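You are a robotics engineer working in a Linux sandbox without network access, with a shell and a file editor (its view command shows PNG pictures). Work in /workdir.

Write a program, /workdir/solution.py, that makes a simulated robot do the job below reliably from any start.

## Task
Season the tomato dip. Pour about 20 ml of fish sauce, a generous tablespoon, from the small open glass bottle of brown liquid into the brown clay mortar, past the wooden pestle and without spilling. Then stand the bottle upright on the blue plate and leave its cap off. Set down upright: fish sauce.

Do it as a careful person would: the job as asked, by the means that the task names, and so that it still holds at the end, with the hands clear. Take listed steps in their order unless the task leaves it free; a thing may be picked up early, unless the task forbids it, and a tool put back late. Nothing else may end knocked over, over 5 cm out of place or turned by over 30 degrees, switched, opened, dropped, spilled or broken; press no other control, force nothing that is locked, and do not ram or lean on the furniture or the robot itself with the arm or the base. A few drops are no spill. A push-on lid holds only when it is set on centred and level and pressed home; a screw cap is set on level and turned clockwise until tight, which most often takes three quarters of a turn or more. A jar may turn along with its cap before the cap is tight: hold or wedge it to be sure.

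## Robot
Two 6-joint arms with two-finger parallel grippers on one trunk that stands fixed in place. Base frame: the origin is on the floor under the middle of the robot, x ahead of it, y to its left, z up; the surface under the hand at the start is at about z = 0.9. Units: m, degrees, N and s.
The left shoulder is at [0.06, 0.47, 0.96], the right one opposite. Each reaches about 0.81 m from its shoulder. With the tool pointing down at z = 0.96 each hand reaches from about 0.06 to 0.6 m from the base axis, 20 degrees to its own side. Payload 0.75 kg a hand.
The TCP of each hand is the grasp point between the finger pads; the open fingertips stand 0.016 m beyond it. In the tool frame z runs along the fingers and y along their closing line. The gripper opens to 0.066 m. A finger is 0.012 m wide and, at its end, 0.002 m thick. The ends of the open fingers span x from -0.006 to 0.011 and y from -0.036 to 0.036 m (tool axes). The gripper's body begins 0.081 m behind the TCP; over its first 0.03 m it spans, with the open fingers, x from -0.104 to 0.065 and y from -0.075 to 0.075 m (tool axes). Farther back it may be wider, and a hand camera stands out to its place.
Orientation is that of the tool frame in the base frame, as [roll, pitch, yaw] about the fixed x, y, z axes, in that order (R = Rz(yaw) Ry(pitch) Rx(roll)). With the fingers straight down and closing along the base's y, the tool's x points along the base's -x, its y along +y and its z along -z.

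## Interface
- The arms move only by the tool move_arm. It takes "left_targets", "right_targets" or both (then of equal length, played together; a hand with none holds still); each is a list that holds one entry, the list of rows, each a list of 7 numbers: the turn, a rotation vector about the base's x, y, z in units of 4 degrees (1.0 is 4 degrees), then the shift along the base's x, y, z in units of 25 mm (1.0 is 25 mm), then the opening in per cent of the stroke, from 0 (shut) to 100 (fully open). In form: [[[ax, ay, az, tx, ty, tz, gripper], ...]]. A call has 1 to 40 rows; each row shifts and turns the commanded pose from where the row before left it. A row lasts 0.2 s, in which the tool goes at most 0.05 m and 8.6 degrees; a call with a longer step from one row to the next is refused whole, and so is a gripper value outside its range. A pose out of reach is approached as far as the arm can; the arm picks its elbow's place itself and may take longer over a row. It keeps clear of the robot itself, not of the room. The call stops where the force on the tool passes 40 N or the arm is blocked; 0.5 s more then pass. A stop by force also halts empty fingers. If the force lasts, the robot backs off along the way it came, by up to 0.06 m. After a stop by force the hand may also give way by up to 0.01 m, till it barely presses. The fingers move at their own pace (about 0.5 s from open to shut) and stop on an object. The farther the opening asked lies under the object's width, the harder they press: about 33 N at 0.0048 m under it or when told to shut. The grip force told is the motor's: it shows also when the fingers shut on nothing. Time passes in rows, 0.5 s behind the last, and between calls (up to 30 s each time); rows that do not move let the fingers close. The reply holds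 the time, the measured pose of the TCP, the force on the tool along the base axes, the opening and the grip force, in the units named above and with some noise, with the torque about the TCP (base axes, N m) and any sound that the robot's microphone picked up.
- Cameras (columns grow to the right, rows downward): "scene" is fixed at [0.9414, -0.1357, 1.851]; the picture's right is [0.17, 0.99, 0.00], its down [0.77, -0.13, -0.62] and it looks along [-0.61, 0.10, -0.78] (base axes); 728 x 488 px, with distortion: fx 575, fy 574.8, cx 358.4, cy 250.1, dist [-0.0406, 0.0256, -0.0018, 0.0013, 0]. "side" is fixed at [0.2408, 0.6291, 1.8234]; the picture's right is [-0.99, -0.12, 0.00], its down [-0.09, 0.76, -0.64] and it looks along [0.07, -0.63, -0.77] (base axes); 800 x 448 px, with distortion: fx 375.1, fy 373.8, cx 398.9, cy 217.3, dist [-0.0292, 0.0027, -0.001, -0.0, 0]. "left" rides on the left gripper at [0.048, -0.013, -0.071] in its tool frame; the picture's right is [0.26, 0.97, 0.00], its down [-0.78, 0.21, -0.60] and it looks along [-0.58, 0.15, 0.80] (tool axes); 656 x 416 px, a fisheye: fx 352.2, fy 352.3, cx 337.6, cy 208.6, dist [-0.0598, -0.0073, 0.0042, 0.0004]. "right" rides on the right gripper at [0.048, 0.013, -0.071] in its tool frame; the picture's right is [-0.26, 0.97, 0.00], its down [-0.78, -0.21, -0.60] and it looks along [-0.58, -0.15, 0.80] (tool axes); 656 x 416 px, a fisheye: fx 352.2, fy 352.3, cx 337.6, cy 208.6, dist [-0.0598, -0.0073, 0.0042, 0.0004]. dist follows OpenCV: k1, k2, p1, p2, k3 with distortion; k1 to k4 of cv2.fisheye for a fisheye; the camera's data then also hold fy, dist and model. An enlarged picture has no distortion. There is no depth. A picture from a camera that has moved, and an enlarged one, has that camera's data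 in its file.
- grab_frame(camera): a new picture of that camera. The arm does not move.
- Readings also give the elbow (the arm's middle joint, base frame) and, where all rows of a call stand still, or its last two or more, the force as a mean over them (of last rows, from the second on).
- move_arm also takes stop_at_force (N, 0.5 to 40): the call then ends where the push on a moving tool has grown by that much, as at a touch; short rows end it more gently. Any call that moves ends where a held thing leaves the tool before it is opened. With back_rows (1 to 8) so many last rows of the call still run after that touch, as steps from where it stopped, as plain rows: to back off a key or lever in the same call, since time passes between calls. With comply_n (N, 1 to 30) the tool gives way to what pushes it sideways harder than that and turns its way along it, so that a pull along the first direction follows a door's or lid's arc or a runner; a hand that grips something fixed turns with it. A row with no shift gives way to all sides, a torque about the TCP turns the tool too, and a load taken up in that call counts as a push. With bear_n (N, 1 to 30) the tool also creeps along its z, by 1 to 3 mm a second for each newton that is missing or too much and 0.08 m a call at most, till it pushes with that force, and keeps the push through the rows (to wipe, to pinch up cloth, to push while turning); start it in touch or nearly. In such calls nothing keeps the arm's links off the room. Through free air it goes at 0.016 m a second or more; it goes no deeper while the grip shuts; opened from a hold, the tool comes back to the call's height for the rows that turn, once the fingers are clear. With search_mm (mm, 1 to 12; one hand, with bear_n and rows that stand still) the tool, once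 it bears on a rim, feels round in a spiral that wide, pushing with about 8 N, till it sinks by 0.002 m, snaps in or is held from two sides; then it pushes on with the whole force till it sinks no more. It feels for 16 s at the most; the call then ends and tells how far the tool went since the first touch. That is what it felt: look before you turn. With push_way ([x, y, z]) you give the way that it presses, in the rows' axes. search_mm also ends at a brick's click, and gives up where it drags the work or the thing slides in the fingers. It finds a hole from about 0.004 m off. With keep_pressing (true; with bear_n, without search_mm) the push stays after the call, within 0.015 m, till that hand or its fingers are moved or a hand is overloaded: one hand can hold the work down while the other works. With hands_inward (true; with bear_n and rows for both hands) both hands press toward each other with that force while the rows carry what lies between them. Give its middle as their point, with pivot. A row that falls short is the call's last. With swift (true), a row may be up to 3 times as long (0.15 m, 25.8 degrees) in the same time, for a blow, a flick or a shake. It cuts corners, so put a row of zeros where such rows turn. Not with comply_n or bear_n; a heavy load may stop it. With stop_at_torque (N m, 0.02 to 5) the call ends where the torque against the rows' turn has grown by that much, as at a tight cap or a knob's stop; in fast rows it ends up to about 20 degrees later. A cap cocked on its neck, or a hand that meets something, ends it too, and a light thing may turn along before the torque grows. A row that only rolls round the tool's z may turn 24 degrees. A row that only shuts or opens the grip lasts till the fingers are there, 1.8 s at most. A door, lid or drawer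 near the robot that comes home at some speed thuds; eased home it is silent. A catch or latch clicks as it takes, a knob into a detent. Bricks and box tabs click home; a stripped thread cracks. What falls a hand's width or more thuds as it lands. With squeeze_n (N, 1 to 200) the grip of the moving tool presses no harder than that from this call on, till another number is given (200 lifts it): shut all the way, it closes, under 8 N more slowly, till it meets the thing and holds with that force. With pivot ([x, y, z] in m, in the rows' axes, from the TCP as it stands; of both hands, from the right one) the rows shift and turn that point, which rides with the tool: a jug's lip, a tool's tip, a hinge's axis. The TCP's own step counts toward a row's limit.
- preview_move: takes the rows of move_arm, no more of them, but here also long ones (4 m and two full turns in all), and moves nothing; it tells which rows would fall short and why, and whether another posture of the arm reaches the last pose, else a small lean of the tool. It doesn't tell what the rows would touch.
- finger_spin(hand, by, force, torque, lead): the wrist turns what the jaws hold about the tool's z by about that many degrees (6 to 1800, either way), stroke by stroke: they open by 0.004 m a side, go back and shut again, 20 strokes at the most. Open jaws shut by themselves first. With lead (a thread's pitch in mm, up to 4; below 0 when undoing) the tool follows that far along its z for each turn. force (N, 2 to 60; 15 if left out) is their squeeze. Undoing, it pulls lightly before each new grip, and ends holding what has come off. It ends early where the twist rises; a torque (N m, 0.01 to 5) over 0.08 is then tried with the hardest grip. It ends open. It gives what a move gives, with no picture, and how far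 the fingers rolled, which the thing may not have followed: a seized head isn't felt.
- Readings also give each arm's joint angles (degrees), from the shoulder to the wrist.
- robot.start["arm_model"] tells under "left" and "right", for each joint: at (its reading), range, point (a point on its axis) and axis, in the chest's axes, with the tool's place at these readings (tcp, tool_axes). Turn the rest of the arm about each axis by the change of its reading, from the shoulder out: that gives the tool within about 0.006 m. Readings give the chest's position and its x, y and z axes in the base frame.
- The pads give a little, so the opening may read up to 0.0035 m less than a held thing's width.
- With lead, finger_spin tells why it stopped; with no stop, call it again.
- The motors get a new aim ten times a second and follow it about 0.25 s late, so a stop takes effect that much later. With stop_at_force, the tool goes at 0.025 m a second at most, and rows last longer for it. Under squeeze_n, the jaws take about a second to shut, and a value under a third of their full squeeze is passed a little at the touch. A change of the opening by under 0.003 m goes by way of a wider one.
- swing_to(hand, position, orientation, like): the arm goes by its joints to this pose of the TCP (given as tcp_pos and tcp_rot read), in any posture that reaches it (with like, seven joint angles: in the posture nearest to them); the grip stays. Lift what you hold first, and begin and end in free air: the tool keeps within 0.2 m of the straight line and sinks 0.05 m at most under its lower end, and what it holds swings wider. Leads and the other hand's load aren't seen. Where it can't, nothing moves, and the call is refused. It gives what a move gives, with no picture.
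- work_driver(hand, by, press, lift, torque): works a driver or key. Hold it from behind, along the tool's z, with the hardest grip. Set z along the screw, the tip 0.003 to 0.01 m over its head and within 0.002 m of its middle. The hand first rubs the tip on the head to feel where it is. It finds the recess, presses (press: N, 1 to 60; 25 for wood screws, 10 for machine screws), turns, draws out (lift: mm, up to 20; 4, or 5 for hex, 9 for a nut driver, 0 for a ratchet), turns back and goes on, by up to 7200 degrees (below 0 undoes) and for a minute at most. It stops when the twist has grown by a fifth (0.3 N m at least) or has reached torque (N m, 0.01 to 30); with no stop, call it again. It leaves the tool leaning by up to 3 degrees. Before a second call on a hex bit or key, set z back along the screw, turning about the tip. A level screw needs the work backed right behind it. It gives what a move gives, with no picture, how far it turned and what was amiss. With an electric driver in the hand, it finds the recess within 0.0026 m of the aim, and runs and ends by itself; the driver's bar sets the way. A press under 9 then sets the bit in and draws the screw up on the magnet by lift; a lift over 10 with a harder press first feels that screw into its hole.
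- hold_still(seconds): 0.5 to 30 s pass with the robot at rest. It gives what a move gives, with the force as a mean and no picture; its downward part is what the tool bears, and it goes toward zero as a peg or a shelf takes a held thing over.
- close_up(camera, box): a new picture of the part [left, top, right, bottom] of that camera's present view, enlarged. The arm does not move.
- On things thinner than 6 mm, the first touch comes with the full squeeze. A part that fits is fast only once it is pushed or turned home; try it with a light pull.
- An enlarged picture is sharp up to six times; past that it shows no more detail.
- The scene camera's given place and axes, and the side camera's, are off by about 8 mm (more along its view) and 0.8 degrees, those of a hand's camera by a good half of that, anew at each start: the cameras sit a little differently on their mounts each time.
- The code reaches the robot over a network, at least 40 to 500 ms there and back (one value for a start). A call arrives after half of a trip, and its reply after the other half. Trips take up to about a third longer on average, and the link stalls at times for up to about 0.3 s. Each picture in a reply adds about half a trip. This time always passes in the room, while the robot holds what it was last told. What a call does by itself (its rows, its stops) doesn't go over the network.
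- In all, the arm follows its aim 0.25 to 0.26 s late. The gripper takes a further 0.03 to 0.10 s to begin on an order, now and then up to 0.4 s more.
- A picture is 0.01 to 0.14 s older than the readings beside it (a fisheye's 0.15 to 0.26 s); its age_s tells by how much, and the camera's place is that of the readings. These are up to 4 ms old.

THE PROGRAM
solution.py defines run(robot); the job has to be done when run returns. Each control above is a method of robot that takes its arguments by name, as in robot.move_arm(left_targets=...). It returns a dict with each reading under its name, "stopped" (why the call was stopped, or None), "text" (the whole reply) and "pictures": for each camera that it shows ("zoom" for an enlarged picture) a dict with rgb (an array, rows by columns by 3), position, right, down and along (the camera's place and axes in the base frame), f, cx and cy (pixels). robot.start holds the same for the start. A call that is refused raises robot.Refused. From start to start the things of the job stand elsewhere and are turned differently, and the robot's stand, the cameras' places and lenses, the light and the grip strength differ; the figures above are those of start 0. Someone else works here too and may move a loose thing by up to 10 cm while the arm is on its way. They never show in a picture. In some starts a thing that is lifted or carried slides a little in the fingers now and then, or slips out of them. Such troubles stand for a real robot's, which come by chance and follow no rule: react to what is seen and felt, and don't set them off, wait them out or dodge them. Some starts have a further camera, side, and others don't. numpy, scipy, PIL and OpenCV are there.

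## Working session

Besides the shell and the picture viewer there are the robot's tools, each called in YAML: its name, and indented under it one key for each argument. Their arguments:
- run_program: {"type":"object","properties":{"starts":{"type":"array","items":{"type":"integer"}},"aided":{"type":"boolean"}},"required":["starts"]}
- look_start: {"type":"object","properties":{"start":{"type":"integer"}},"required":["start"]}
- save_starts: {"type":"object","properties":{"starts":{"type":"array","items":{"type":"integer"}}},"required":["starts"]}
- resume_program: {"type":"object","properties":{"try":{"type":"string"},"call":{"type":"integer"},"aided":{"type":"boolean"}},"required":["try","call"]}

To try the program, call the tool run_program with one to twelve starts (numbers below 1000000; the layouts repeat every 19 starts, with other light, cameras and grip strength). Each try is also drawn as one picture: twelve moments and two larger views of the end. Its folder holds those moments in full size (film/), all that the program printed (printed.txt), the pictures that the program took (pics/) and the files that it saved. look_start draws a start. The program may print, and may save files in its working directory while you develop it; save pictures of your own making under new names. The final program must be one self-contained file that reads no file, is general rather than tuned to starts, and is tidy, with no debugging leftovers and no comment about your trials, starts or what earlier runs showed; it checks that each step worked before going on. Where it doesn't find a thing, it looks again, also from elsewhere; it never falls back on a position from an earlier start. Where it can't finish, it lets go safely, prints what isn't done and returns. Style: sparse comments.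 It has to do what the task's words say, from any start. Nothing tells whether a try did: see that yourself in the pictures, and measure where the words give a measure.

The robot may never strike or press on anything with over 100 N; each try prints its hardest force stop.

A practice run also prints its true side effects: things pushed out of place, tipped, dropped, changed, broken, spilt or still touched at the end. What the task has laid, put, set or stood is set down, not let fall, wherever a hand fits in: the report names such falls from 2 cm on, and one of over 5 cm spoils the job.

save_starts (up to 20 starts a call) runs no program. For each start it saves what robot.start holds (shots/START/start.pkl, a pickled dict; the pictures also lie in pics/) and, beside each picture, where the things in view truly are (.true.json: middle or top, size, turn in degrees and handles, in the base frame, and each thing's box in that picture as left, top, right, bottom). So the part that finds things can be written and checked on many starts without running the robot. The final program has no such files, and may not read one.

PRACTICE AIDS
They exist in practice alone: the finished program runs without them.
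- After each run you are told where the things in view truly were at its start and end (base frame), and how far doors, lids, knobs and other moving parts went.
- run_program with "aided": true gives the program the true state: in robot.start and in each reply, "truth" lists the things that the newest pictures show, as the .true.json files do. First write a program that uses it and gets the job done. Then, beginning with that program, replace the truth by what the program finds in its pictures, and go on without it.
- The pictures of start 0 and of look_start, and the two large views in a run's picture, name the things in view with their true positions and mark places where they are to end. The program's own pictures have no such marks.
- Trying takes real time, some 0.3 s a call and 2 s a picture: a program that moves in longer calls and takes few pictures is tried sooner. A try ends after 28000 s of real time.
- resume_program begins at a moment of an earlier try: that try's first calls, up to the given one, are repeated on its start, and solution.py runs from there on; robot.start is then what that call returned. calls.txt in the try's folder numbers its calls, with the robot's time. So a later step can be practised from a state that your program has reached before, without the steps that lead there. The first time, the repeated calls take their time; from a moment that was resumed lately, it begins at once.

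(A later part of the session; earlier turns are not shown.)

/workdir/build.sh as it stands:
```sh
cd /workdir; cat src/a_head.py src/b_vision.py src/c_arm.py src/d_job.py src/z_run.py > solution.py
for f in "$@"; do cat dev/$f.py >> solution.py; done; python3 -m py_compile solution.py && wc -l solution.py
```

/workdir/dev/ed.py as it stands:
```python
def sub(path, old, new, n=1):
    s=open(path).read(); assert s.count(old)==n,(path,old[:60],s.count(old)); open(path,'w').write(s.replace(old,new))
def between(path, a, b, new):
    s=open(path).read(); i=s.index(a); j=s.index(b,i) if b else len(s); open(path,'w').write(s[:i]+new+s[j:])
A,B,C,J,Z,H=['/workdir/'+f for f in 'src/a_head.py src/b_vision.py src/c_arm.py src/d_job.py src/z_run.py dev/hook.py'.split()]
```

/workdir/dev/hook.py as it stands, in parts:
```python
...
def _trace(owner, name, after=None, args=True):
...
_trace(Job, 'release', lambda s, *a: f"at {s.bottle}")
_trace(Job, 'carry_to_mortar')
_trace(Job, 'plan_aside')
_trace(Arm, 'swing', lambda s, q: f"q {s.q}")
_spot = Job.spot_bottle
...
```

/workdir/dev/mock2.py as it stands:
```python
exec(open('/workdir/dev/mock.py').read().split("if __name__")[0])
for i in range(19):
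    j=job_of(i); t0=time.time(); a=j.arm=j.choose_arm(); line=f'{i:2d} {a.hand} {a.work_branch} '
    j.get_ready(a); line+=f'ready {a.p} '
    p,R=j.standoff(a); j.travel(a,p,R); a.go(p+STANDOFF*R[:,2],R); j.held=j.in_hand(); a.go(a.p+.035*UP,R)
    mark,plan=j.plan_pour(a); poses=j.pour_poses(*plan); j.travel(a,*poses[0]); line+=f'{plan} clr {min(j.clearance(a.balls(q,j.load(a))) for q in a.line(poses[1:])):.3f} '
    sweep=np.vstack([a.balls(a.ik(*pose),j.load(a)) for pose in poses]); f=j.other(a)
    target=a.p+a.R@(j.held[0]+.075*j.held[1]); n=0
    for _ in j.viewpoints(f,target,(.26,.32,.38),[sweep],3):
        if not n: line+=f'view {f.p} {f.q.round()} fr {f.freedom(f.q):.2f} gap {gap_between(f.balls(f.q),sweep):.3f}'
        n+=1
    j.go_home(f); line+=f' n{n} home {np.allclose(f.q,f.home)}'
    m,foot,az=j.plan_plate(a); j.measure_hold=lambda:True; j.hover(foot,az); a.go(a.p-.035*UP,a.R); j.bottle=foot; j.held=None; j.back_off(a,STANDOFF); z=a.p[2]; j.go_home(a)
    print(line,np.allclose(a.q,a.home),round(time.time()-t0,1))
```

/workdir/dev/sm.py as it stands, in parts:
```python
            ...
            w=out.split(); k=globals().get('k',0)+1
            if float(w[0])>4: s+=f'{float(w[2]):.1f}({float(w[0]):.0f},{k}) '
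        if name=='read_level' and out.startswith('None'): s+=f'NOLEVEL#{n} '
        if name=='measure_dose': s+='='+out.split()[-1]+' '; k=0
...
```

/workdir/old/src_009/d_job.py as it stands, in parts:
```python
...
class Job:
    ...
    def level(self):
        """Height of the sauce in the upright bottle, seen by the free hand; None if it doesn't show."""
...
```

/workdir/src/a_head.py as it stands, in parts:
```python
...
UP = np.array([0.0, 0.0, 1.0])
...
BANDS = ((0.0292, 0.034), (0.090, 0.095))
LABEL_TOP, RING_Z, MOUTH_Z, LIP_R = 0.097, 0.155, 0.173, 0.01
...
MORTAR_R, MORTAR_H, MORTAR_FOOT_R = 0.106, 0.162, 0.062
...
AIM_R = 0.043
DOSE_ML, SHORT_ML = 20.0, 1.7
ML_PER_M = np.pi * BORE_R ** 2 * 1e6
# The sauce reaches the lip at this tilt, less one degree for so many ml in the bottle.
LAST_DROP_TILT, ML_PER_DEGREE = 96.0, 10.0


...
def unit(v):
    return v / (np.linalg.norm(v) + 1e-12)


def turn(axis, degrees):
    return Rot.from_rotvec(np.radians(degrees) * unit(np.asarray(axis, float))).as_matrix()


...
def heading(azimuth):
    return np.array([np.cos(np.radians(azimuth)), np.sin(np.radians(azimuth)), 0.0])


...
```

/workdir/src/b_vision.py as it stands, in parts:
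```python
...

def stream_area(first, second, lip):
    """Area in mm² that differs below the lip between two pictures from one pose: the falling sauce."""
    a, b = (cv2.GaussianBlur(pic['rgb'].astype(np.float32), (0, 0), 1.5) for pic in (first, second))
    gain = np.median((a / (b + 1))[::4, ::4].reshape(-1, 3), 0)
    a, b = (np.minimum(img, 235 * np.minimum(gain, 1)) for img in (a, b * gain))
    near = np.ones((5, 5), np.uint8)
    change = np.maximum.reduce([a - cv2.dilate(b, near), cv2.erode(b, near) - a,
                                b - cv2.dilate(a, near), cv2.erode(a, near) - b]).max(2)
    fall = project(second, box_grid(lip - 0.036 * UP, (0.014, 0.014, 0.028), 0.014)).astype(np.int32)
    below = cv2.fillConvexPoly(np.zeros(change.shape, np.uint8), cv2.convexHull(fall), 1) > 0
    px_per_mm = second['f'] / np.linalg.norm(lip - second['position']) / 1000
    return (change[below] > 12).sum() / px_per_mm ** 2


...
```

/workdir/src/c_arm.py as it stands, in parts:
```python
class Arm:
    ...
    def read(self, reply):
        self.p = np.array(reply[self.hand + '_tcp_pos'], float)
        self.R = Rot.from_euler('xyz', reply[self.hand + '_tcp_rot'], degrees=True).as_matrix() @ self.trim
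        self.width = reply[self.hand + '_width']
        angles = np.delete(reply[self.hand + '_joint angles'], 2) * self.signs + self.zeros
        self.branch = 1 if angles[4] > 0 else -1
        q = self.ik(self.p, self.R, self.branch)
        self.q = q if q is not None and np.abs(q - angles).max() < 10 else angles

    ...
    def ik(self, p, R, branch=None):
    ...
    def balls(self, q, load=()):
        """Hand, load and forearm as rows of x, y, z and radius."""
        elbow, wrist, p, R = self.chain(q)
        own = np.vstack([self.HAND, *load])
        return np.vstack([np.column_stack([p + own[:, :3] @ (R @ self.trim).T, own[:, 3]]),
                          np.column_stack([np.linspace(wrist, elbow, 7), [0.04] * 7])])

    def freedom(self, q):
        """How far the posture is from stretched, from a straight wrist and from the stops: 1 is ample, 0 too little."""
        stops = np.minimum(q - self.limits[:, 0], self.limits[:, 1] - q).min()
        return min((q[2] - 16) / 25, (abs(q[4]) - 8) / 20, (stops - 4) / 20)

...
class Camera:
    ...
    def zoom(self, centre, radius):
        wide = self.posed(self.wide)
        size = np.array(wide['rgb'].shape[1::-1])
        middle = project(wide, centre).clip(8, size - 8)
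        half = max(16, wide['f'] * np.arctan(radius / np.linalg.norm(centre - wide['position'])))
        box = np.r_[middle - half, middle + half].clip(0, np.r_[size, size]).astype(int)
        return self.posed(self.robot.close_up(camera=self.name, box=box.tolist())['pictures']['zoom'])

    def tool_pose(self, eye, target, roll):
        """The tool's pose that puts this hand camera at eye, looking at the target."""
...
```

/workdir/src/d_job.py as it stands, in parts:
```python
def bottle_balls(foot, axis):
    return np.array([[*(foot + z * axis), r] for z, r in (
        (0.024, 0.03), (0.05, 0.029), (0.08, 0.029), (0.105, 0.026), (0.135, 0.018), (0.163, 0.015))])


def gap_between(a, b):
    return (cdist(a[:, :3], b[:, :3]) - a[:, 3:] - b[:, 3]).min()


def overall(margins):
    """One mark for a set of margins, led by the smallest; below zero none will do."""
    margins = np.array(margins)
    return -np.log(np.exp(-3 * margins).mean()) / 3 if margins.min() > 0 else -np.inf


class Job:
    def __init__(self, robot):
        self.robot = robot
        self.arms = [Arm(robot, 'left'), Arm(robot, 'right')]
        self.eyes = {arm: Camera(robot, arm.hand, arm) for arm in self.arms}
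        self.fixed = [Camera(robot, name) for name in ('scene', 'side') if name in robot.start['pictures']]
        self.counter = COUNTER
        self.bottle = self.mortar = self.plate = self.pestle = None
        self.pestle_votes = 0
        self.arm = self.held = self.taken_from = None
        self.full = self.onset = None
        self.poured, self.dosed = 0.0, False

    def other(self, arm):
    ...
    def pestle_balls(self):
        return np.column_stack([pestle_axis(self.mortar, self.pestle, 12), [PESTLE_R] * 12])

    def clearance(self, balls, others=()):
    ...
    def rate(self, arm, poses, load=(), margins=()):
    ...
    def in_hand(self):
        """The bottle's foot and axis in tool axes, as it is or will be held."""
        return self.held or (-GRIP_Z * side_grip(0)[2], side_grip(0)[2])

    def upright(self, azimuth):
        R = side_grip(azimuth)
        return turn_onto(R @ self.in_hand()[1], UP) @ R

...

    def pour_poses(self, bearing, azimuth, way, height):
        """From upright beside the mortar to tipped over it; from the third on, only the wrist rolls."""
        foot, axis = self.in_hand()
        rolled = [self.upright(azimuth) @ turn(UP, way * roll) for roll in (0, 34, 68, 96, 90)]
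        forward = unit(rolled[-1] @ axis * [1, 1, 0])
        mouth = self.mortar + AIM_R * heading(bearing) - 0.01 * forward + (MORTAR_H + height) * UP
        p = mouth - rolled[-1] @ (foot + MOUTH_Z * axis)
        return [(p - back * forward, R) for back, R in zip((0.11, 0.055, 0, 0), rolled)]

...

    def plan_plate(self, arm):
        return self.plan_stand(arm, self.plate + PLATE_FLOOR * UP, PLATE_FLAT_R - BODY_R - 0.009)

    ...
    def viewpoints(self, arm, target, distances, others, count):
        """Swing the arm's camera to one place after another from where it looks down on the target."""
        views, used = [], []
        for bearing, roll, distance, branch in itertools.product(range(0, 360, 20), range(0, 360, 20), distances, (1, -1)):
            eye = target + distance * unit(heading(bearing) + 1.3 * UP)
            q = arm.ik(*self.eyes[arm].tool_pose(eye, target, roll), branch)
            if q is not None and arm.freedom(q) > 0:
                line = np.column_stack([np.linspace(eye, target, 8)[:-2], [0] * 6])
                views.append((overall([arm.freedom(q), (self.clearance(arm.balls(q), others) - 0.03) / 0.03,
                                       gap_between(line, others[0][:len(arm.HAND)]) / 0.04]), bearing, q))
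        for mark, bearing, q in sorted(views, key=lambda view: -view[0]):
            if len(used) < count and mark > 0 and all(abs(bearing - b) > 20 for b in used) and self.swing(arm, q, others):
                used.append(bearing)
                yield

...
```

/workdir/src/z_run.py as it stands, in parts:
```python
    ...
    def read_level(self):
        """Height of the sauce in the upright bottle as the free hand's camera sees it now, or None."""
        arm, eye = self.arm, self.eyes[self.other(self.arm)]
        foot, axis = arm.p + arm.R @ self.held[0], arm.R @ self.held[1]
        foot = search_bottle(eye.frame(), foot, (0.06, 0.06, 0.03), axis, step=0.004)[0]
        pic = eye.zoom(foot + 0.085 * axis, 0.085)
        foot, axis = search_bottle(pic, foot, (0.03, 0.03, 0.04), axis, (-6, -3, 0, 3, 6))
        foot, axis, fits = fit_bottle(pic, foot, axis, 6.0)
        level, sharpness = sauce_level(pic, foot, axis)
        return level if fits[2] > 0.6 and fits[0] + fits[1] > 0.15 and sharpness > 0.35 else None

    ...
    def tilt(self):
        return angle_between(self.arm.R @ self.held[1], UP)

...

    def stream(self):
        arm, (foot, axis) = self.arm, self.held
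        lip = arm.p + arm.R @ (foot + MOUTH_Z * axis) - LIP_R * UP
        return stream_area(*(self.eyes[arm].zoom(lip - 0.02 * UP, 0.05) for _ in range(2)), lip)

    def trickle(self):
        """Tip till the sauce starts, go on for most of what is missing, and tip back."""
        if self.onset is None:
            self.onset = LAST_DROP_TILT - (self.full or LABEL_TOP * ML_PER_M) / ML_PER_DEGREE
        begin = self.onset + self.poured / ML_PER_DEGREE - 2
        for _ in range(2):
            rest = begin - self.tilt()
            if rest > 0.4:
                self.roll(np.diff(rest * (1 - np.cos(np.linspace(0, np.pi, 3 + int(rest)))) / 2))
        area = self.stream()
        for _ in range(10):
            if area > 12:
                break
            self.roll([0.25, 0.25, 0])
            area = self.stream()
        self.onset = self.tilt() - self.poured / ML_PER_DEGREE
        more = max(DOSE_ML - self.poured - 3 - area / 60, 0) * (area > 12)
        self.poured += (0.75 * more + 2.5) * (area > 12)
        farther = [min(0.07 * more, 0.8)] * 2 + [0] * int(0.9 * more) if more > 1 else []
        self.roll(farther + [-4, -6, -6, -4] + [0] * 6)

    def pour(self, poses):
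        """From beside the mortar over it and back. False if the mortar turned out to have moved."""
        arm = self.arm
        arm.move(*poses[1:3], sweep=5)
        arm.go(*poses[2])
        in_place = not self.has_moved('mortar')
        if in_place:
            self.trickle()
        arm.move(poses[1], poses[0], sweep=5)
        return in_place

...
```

```bash
cd /workdir && cp -r src old/src_010 && python3 - <<'EOF'
exec(open('/workdir/dev/ed.py').read())
sub(A,'''# The sauce reaches the lip at this tilt, less one degree for so many ml in the bottle.
LAST_DROP_TILT, ML_PER_DEGREE = 96.0, 10.0
''','''# The sauce reaches the lip at this tilt, less one degree for so many ml in the bottle.
LAST_DROP_TILT, ML_PER_DEGREE = 97.0, 10.0
''')
sub(B,'def stream_area(','''def view_shifted(first, second):
    a, b = (cv2.cvtColor(cv2.GaussianBlur(pic['rgb'], (0, 0), 1.5), cv2.COLOR_RGB2GRAY) for pic in (first, second))
    b = cv2.convertScaleAbs(b, alpha=a.mean() / b.mean())
    corners = cv2.goodFeaturesToTrack(a, 200, 0.01, 12)
    if corners is None:
        return False
    found = cv2.calcOpticalFlowPyrLK(a, b, corners, None, winSize=(31, 31))[0]
    return np.median(np.linalg.norm(found - corners, axis=2)) > 1.1


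def stream_area(''')
sub(C,'''        self.width = reply[self.hand + '_width']
''','''        self.width, self.time = reply[self.hand + '_width'], reply['time_s']
''')
sub(J,'''        self.full = self.onset = None
        self.poured, self.dosed = 0.0, False
''','''        self.full = self.last_tilt = None
        self.poured, self.drops, self.dosed = 0.0, 0.0, False
''')
between(J,'    def pour_poses','    def plan_plate','''    def pour_poses(self, bearing, azimuth, way, height, swivel=0):
        """From upright beside the mortar to tipped over it; from the third on, only the wrist rolls."""
        foot, axis = self.in_hand()
        rolled = [self.upright(azimuth) @ turn(UP, way * roll) for roll in (34, 68, 96, 90)]
        forward = unit(rolled[-1] @ axis * [1, 1, 0])
        mouth = self.mortar + AIM_R * heading(bearing) - 0.01 * forward + (MORTAR_H + height) * UP
        p = mouth - rolled[-1] @ (foot + MOUTH_Z * axis)
        return [(p - back * forward, R) for back, R in zip((0.11, 0.055, 0, 0), [self.upright(azimuth + swivel)] + rolled)]

    def plan_pour(self, arm):
        plans, load = [], [bottle_balls(*self.in_hand())]
        for bearing in range(0, 360, 20):
            stream = np.array([[*(self.mortar + AIM_R * heading(bearing) + z * UP), 0] for z in (0.07, 0.12, 0.17, 0.22)])
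            past_pestle = gap_between(stream, self.pestle_balls()) / 0.035
            if past_pestle > 0.8:
                for plan in itertools.product([bearing], range(-70, 71, 10), (1, -1), (0.07, 0.085, 0.1)):
                    poses = self.pour_poses(*plan)
                    detour = 3 * np.linalg.norm((poses[0][0] - self.bottle)[:2]) + 40 * (plan[3] - 0.07)
                    plans.append((self.rate(arm, poses, load, [past_pestle]) - detour, plan))
        mark, plan = max(plans, key=lambda plan: plan[0])
        # Upright, the bottle is turned toward the free hand, which reads its level.
        for swivel in -np.sign(arm.shoulder[1]) * np.arange(50, -1, -10):
            if self.rate(arm, self.pour_poses(*plan, swivel)[:1], load) > 0.6:
                break
        return mark, (*plan, swivel)

''')
sub(J,'''        for bearing, roll, distance, branch in itertools.product(range(0, 360, 20), range(0, 360, 20), distances, (1, -1)):
            eye = target + distance * unit(heading(bearing) + 1.3 * UP)
            q = arm.ik(*self.eyes[arm].tool_pose(eye, target, roll), branch)
            if q is not None and arm.freedom(q) > 0:
                line = np.column_stack([np.linspace(eye, target, 8)[:-2], [0] * 6])
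                views.append((overall([arm.freedom(q), (self.clearance(arm.balls(q), others) - 0.03) / 0.03,
                                       gap_between(line, others[0][:len(arm.HAND)]) / 0.04]), bearing, q))
''','''        for bearing, slope, distance in itertools.product(range(0, 360, 15), (1.3, 1.12), distances):
            eye = target + distance * unit(heading(bearing) + slope * UP)
            line = np.column_stack([np.linspace(eye, target, 8)[:-2], [0] * 6])
            in_sight = gap_between(line, others[0][:len(arm.HAND)]) / 0.04
            for roll, branch in itertools.product(range(0, 360, 20), (1, -1)):
                q = arm.ik(*self.eyes[arm].tool_pose(eye, target, roll), branch)
                if q is not None and arm.freedom(q) > 0:
                    room = (self.clearance(arm.balls(q), others) - 0.03) / 0.03
                    views.append((overall([arm.freedom(q), room, in_sight]) * slope ** 6, bearing, q))
''')
sub(Z,'fits[0] + fits[1] > 0.15','fits[0] + fits[1] > 0.1')
between(Z,'    def stream(','    def pour(','''    def stream(self):
        arm, (foot, axis) = self.arm, self.held
        lip = arm.p + arm.R @ (foot + MOUTH_Z * axis) - LIP_R * UP
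        looks = (self.eyes[arm].zoom(lip - 0.02 * UP, 0.05) for _ in range(3))
        first, second = next(looks), next(looks)
        if view_shifted(first, second):
            first, second = second, next(looks)
        area = stream_area(first, second, lip)
        return min(area, 400) if area > 8 else 0.0

    def trickle(self):
        """Tip till the sauce runs, keep it to a trickle till the drops seen add up to a portion, and tip back."""
        portion = (DOSE_ML - self.poured) * (0.9 if self.poured > 3 else 0.6)
        ml_per_drop = (self.poured + 3) / (self.drops + 300)
        begin = (self.last_tilt or LAST_DROP_TILT - (self.full or BANDS[1][0] * ML_PER_M) / ML_PER_DEGREE) - 2
        for _ in range(2):
            rest = begin - self.tilt()
            if rest > 0.5:
                self.roll([*np.diff(rest * (1 - np.cos(np.linspace(0, np.pi, 3 + int(rest)))) / 2), 0, 0])
        out, limit, period = 0.0, begin + 5, 2.0
        for _ in range(30):
            clock, flow = self.arm.time, self.stream() * period * ml_per_drop
            if flow and not out:
                limit = self.tilt() + 1.5 + portion / ML_PER_DEGREE
            out += flow
            if out + flow / 2 > portion or self.tilt() > limit:
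                break
            self.roll([0.25, 0.25, 0] if flow < min(2.0, (portion - out) / 3) else [0])
            period = self.arm.time - clock
        self.last_tilt = self.tilt()
        self.poured += out
        self.drops += out / ml_per_drop
        self.roll([-4, -6, -6, -4] + [0] * 6)

''')
sub(H,"_trace(Job, 'carry_to_mortar')","_trace(Job, 'carry_to_mortar')\n_trace(Job, 'trickle', lambda s: f'drops {s.drops:.0f} est {s.poured:.1f}')\n_trace(globals(), 'view_shifted', args=False)")
sub('/workdir/dev/sm.py','''            if float(w[0])>4: s+=f'{float(w[2]):.1f}({float(w[0]):.0f},{k}) '
''','''            if float(w[0])>0 or globals().get('on'): s+=(f'{float(w[0]):.0f} ' if globals().get('on') else f'[{k}@{float(w[2]):.1f}: {float(w[0]):.0f} '); on=True
            tl=float(w[2])
        if name=='view_shifted' and out.startswith('True'): s+='~'
        if name=='trickle': s+=f'@{tl:.1f}] est{out.split()[-1]} '; on=False
''')
EOF
sh build.sh hook; sed -i 's/line+=f.{plan} clr/line+=f"{np.array(plan)} "+f'"'"'clr/' dev/mock2.py; sed -i "s/if not n: line+=f'view.*/if not n: e=j.eyes[f].posed(j.eyes[f].wide)['position']-target; line+=f'off-front {angle_between(e*[1,1,0],a.R[:,2]*[1,1,0]):.0f} el {90-angle_between(e,UP):.0f} d {np.linalg.norm(e):.2f} fr {f.freedom(f.q):.2f} gap {gap_between(f.balls(f.q),sweep):.3f}'/" dev/mock2.py; python3 dev/mock2.py | cut -c1-190
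```

```text
1188 solution.py
 0 right -1 ready [ 0.25 -0.11  1.14] [160.    20.     1.     0.07  20.  ] clr 0.023 off-front 80 el 52 d 0.38 fr 1.84 gap 0.180 n3 home True True 2.7
 1 right -1 ready [ 0.39 -0.01  1.14] [160.    10.     1.     0.07  20.  ] clr 0.021 off-front 90 el 52 d 0.38 fr 1.76 gap 0.159 n3 home True True 2.6
 2 right -1 ready [ 0.34 -0.07  1.14] [160.    10.     1.     0.07  20.  ] clr 0.021 off-front 90 el 52 d 0.38 fr 1.57 gap 0.163 n3 home True True 2.8
 3 right -1 ready [ 0.28 -0.09  1.14] [160.    20.     1.     0.07  20.  ] clr 0.023 off-front 80 el 52 d 0.38 fr 1.87 gap 0.172 n3 home True True 2.7
 4 right -1 ready [ 0.41 -0.    1.14] [160.    10.     1.     0.07  20.  ] clr 0.021 off-front 90 el 52 d 0.38 fr 1.74 gap 0.155 n3 home True True 2.6
 5 right -1 ready [ 0.33 -0.04  1.14] [160.    20.     1.     0.07  20.  ] clr 0.023 off-front 80 el 52 d 0.38 fr 1.96 gap 0.166 n3 home True True 2.7
 6 left 1 ready [0.34 0.16 1.14] [160.    10.     1.     0.07 -30.  ] clr 0.021 off-front 100 el 52 d 0.38 fr 0.34 gap 0.101 n3 home True True 2.8
 7 left 1 ready [0.37 0.17 1.14] [160.    10.     1.     0.07 -30.  ] clr 0.021 off-front 100 el 52 d 0.38 fr 0.34 gap 0.106 n3 home True True 2.7
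 8 left 1 ready [0.31 0.14 1.14] [160.    20.     1.     0.07 -50.  ] clr 0.023 off-front 90 el 52 d 0.38 fr 0.55 gap 0.096 n3 home True True 2.9
 9 right -1 ready [ 0.3  -0.07  1.14] [160.    20.     1.     0.07  20.  ] clr 0.023 off-front 80 el 52 d 0.38 fr 1.88 gap 0.178 n3 home True True 2.9
10 left 1 ready [0.35 0.16 1.14] [160.    10.     1.     0.07 -30.  ] clr 0.021 off-front 100 el 52 d 0.38 fr 0.37 gap 0.105 n3 home True True 2.8
11 right -1 ready [ 0.31 -0.07  1.14] [160.    20.     1.     0.07  20.  ] clr 0.023 off-front 80 el 52 d 0.38 fr 1.75 gap 0.186 n3 home True True 2.9
12 right -1 ready [ 0.35 -0.12  1.14] [160.    10.     1.     0.07  20.  ] clr 0.021 off-front 90 el 52 d 0.32 fr 1.40 gap 0.109 n3 home True True 2.8
13 right -1 ready [ 0.25 -0.16  1.14] [160.    20.     1.     0.07  10.  ] clr 0.023 off-front 75 el 52 d 0.32 fr 1.67 gap 0.135 n3 home True True 2.8
14 right -1 ready [ 0.35 -0.1   1.14] [160.    10.     1.     0.07  20.  ] clr 0.021 off-front 90 el 52 d 0.32 fr 1.54 gap 0.109 n3 home True True 2.8
15 right -1 ready [ 0.34 -0.05  1.14] [160.    10.     1.     0.07  20.  ] clr 0.021 off-front 75 el 52 d 0.32 fr 1.64 gap 0.128 n3 home True True 2.9
16 right -1 ready [ 0.33 -0.07  1.14] [160.    10.     1.     0.07  20.  ] clr 0.021 off-front 90 el 52 d 0.38 fr 1.63 gap 0.168 n3 home True True 3.0
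17 right -1 ready [ 0.3  -0.1   1.14] [160.    20.     1.     0.07  10.  ] clr 0.023 off-front 90 el 52 d 0.38 fr 1.54 gap 0.167 n3 home True True 2.9
18 right -1 ready [ 0.33 -0.09  1.14] [160.    10.     1.     0.07  20.  ] clr 0.021 off-front 90 el 52 d 0.38 fr 1.46 gap 0.163 n3 home True True 2.9
```

```bash
cd /workdir && sh build.sh hook && grep -c "view_shifted" solution.py
```

```text
1188 solution.py
3
```

run_program:
  starts: [57,62,63,65,69,74]
  aided: true

```text
start 57: the program ran to its end; ended at 205 s after 143 calls; force stops 0; side effects: none; picture: runs/011_start57/film.png
truly, at the start (base frame, m): fish sauce bottle middle [0.37, -0.08, 0.986], turned -115.0 degrees; clay mortar middle [0.47, -0.25, 0.981], turned -90.0 degrees; dinner plate middle [0.382, 0.256, 0.912], turned -174.0 degrees; spring onion slice middle [0.428, -0.27, 0.946], turned -126.0 degrees; spring onion slice middle [0.451, -0.27, 0.951], turned 153.0 degrees; roasted shallot piece middle [0.423, -0.232, 0.953], turned -108.0 degrees; spring onion slice middle [0.436, -0.236, 0.948], turned -168.0 degrees; wooden pestle middle [0.529, -0.223, 1.058], turned -168.0 degrees; kitchen scale tare button middle [0.584, 0.31, 0.919], slid to -0.0 (shut 0.0, open 0.002); top drawer middle [0.497, -0.45, 0.779], slid to 0.0 (shut 0.0, open 0.475)
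truly, at the end (base frame, m): fish sauce bottle middle [0.377, 0.228, 0.993], turned -88.0 degrees; clay mortar middle [0.47, -0.25, 0.981], turned -90.0 degrees; dinner plate middle [0.382, 0.256, 0.912], turned -174.0 degrees; spring onion slice middle [0.43, -0.271, 0.945], turned -131.0 degrees; spring onion slice middle [0.452, -0.271, 0.95], turned 151.0 degrees; roasted shallot piece middle [0.423, -0.233, 0.951], turned -103.0 degrees; spring onion slice middle [0.436, -0.237, 0.947], turned 177.0 degrees; wooden pestle middle [0.529, -0.223, 1.057], turned -168.0 degrees; kitchen scale tare button middle [0.584, 0.31, 0.919], slid to -0.0 (shut 0.0, open 0.002); top drawer middle [0.497, -0.45, 0.779], slid to 0.0 (shut 0.0, open 0.475)
truly, parts that move: kitchen scale tare button slides from 0 (shut) to 2 (open) mm: -0 at the start, -0 to -0 on the way, -0 at the end; top drawer slides from 0 (shut) to 475 (open) mm: 0 at the start, 0 to 0 on the way, 0 at the end
Poured 20.1 ml; the bottle stands on the plate.
END 143 202.4 cpu 9.942265667

start 62: the program ran to its end; ended at 128 s after 134 calls; force stops 0; side effects: none; picture: runs/011_start62/film.png
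truly, at the start (base frame, m): fish sauce bottle middle [0.456, -0.039, 0.986], turned 22.0 degrees; clay mortar middle [0.52, -0.2, 0.981], turned -90.0 degrees; dinner plate middle [0.432, 0.224, 0.912], turned -174.0 degrees; spring onion slice middle [0.501, -0.22, 0.951], turned 153.0 degrees; roasted garlic clove middle [0.474, -0.199, 0.944], turned -108.0 degrees; roasted shallot piece middle [0.485, -0.203, 0.937], turned -31.0 degrees; roasted shallot piece middle [0.473, -0.182, 0.953], turned -108.0 degrees; spring onion slice middle [0.486, -0.186, 0.948], turned -168.0 degrees; roasted garlic clove middle [0.494, -0.19, 0.939], turned -131.0 degrees; roasted shallot piece middle [0.485, -0.167, 0.951], turned 48.0 degrees; wooden pestle middle [0.579, -0.173, 1.058], turned -168.0 degrees; roasted shallot piece middle [0.498, -0.168, 0.944], turned 56.0 degrees; kitchen scale tare button middle [0.634, 0.36, 0.919], slid to -0.0 (shut 0.0, open 0.002)
truly, at the end (base frame, m): fish sauce bottle middle [0.418, 0.192, 0.993], turned 51.0 degrees; clay mortar middle [0.52, -0.2, 0.981], turned -90.0 degrees; dinner plate middle [0.432, 0.224, 0.912], turned -174.0 degrees; spring onion slice middle [0.504, -0.222, 0.949], turned 166.0 degrees; roasted shallot piece middle [0.48, -0.202, 0.936], turned -42.0 degrees; roasted shallot piece middle [0.473, -0.183, 0.951], turned -102.0 degrees; roasted garlic clove middle [0.493, -0.201, 0.936], turned -169.0 degrees; spring onion slice middle [0.486, -0.187, 0.947], turned -179.0 degrees; roasted garlic clove middle [0.494, -0.191, 0.938], turned -133.0 degrees; roasted shallot piece middle [0.485, -0.168, 0.951], turned 47.0 degrees; wooden pestle middle [0.579, -0.173, 1.057], turned -167.0 degrees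; roasted shallot piece middle [0.498, -0.168, 0.943], turned 56.0 degrees; kitchen scale tare button middle [0.634, 0.36, 0.919], slid to -0.0 (shut 0.0, open 0.002)
truly, parts that move: kitchen scale tare button slides from 0 (shut) to 2 (open) mm: -0 at the start, -0 to -0 on the way, -0 at the end
Poured 18.5 ml; the bottle stands on the plate.
END 134 127.3 cpu 9.704490336

start 63: the program ran to its end; ended at 156 s after 154 calls; force stops 0; side effects: none; picture: runs/011_start63/film.png
truly, at the start (base frame, m): fish sauce bottle middle [0.46, 0.129, 0.986], turned 72.0 degrees; clay mortar middle [0.47, -0.05, 0.981], turned -90.0 degrees; dinner plate middle [0.41, 0.32, 0.912], turned -90.0 degrees; kitchen scale tare button middle [0.584, 0.51, 0.919], slid to -0.0 (shut 0.0, open 0.002)
truly, at the end (base frame, m): fish sauce bottle middle [0.425, 0.316, 0.993], turned 106.0 degrees; clay mortar middle [0.47, -0.05, 0.981], turned -90.0 degrees; dinner plate middle [0.41, 0.32, 0.912], turned -90.0 degrees; kitchen scale tare button middle [0.584, 0.51, 0.919], slid to -0.0 (shut 0.0, open 0.002); tongs middle [0.686, 0.435, 0.915], turned 2.0 degrees; kitchen scale middle [0.67, 0.565, 0.909], turned -90.0 degrees
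truly, parts that move: kitchen scale tare button slides from 0 (shut) to 2 (open) mm: -0 at the start, -0 to -0 on the way, -0 at the end
Poured 21.2 ml; the bottle stands on the plate.
END 154 155.7 cpu 9.61513215

start 65: the program ran to its end; ended at 131 s after 128 calls; force stops 0; side effects: none; picture: runs/011_start65/film.png
truly, at the start (base frame, m): fish sauce bottle middle [0.436, 0.123, 0.986], turned 170.0 degrees; clay mortar middle [0.47, -0.05, 0.981], turned -90.0 degrees; dinner plate middle [0.41, 0.32, 0.912], turned -90.0 degrees; kitchen scale tare button middle [0.584, 0.51, 0.919], slid to -0.0 (shut 0.0, open 0.002); tongs middle [0.686, 0.435, 0.915], turned 2.0 degrees
truly, at the end (base frame, m): fish sauce bottle middle [0.407, 0.322, 0.993], turned -159.0 degrees; clay mortar middle [0.47, -0.05, 0.981], turned -90.0 degrees; dinner plate middle [0.41, 0.32, 0.912], turned -90.0 degrees; kitchen scale tare button middle [0.584, 0.51, 0.919], slid to -0.0 (shut 0.0, open 0.002); tongs middle [0.686, 0.435, 0.915], turned 2.0 degrees; kitchen scale middle [0.67, 0.565, 0.909], turned -90.0 degrees
truly, parts that move: kitchen scale tare button slides from 0 (shut) to 2 (open) mm: -0 at the start, -0 to -0 on the way, -0 at the end
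Poured 22.8 ml; the bottle stands on the plate.
END 128 130.1 cpu 8.111345368

start 69: the program ran to its end; ended at 215 s after 197 calls; force stops 0; side effects: none; picture: runs/011_start69/film.png
truly, at the start (base frame, m): fish sauce bottle middle [0.479, -0.13, 0.986], turned -9.0 degrees; clay mortar middle [0.52, -0.3, 0.981], turned -90.0 degrees; dinner plate middle [0.43, 0.092, 0.912], turned -3.0 degrees; spring onion slice middle [0.478, -0.32, 0.946], turned -126.0 degrees; spring onion slice middle [0.49, -0.313, 0.945], turned -137.0 degrees; spring onion slice middle [0.501, -0.32, 0.951], turned 153.0 degrees; wooden pestle middle [0.579, -0.273, 1.058], turned -168.0 degrees
truly, at the end (base frame, m): fish sauce bottle middle [0.443, 0.093, 0.993], turned 27.0 degrees; clay mortar middle [0.52, -0.3, 0.981], turned -90.0 degrees; dinner plate middle [0.43, 0.092, 0.912], turned -3.0 degrees; spring onion slice middle [0.486, -0.325, 0.941], turned -171.0 degrees; spring onion slice middle [0.51, -0.339, 0.94], turned 119.0 degrees; spring onion slice middle [0.497, -0.298, 0.929], turned 103.0 degrees; wooden pestle middle [0.579, -0.273, 1.057], turned -168.0 degrees; top drawer middle [0.547, -0.5, 0.779], slid to 0.0 (shut 0.0, open 0.475)
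truly, parts that move: kitchen scale tare button slides from 0 (shut) to 2 (open) mm: -0 at the start, -0 to -0 on the way, -0 at the end; top drawer slides from 0 (shut) to 475 (open) mm: 0 at the start, 0 to 0 on the way, 0 at the end
Poured 19.2 ml; the bottle stands on the plate.
END 197 214.9 cpu 12.088494758

start 74: the program ran to its end; ended at 134 s after 135 calls; force stops 0; side effects: none; picture: runs/011_start74/film.png
truly, at the start (base frame, m): fish sauce bottle middle [0.422, -0.069, 0.986], turned 64.0 degrees; clay mortar middle [0.52, -0.25, 0.981], turned -90.0 degrees; dinner plate middle [0.46, 0.12, 0.912], turned -90.0 degrees; wooden pestle middle [0.579, -0.223, 1.058], turned -168.0 degrees; roasted shallot piece middle [0.546, -0.276, 0.935], turned -5.0 degrees; kitchen scale tare button middle [0.634, 0.31, 0.919], slid to -0.0 (shut 0.0, open 0.002)
truly, at the end (base frame, m): fish sauce bottle middle [0.466, 0.121, 0.993], turned 78.0 degrees; clay mortar middle [0.52, -0.25, 0.981], turned -90.0 degrees; dinner plate middle [0.46, 0.12, 0.912], turned -90.0 degrees; roasted shallot piece middle [0.54, -0.275, 0.936], turned 56.0 degrees; wooden pestle middle [0.579, -0.223, 1.057], turned -168.0 degrees; kitchen scale tare button middle [0.634, 0.31, 0.919], slid to -0.0 (shut 0.0, open 0.002); top drawer middle [0.547, -0.45, 0.779], slid to 0.0 (shut 0.0, open 0.475)
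truly, parts that move: kitchen scale tare button slides from 0 (shut) to 2 (open) mm: -0 at the start, -0 to -0 on the way, -0 at the end; top drawer slides from 0 (shut) to 475 (open) mm: 0 at the start, 0 to 0 on the way, 0 at the end
Poured 19.0 ml; the bottle stands on the plate.
END 135 133.7 cpu 8.669465218
```

```bash
cd /workdir && python3 dev/sm.py 011
```

```text
011_start57: right hold#23(80/-4/1) =0.0 [7@85.5: 237 93 29 0 117 @85.8] est12.6 =9.4 [6@86.2: 119 126 0 0 226 @87.5] est19.3 =20.1 lowT28  «Poured 20.1 ml; the bottle stands on the plate.» «END 143 202.4 cpu 9.942265667»
011_start62: right again#16 hold#34(81/-4/2) =0.0 ~~[12@87.8: 170 204 185 137 43 0 168 @89.2] est12.8 hold#111(82/-7/0) =18.5 hold#120(83/-9/3) lowT32  «Poured 18.5 ml; the bottle stands on the plate.» «END 134 127.3 cpu 9.704490336»
011_start63: left hold#25(82/-6/1) =0.0 [5@84.4: 131 119 136 100 119 46 169 @86.2] est11.7 =18.1 ~[6@86.4: 45 17 0 120 @86.8] est22.1 =21.2 lowT18  «Poured 21.2 ml; the bottle stands on the plate.» «END 154 155.7 cpu 9.61513215»
011_start65: left hold#33(82/-1/2) =0.0 [10@86.3: 27 149 96 107 31 95 160 @89.1] est10.0 hold#99(83/-3/1) =22.8 hold#109(92/-6/2) lowT23  «Poured 22.8 ml; the bottle stands on the plate.» «END 128 130.1 cpu 8.111345368»
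011_start69: right again#16 hold#30(82/-5/1) =0.0 ~[6@84.0: 52 136 88 105 90 70 229 @86.8] est11.2 =16.3 [4@86.0: 194 @86.0] est20.5 =17.6 [4@85.9: 122 @85.9] est19.7 =18.1 [7@86.6: 112 @86.6] est20.1 =19.2 lowT18  «Poured 19.2 ml; the bottle stands on the plate.» «END 197 214.9 cpu 12.088494758»
011_start74: right again#17 hold#38(79/-2/0) =0.0 ~[9@85.8: 120 80 141 84 0 114 186 200 @86.9] est13.5 =19.0 lowT20  «Poured 19.0 ml; the bottle stands on the plate.» «END 135 133.7 cpu 8.669465218»
```

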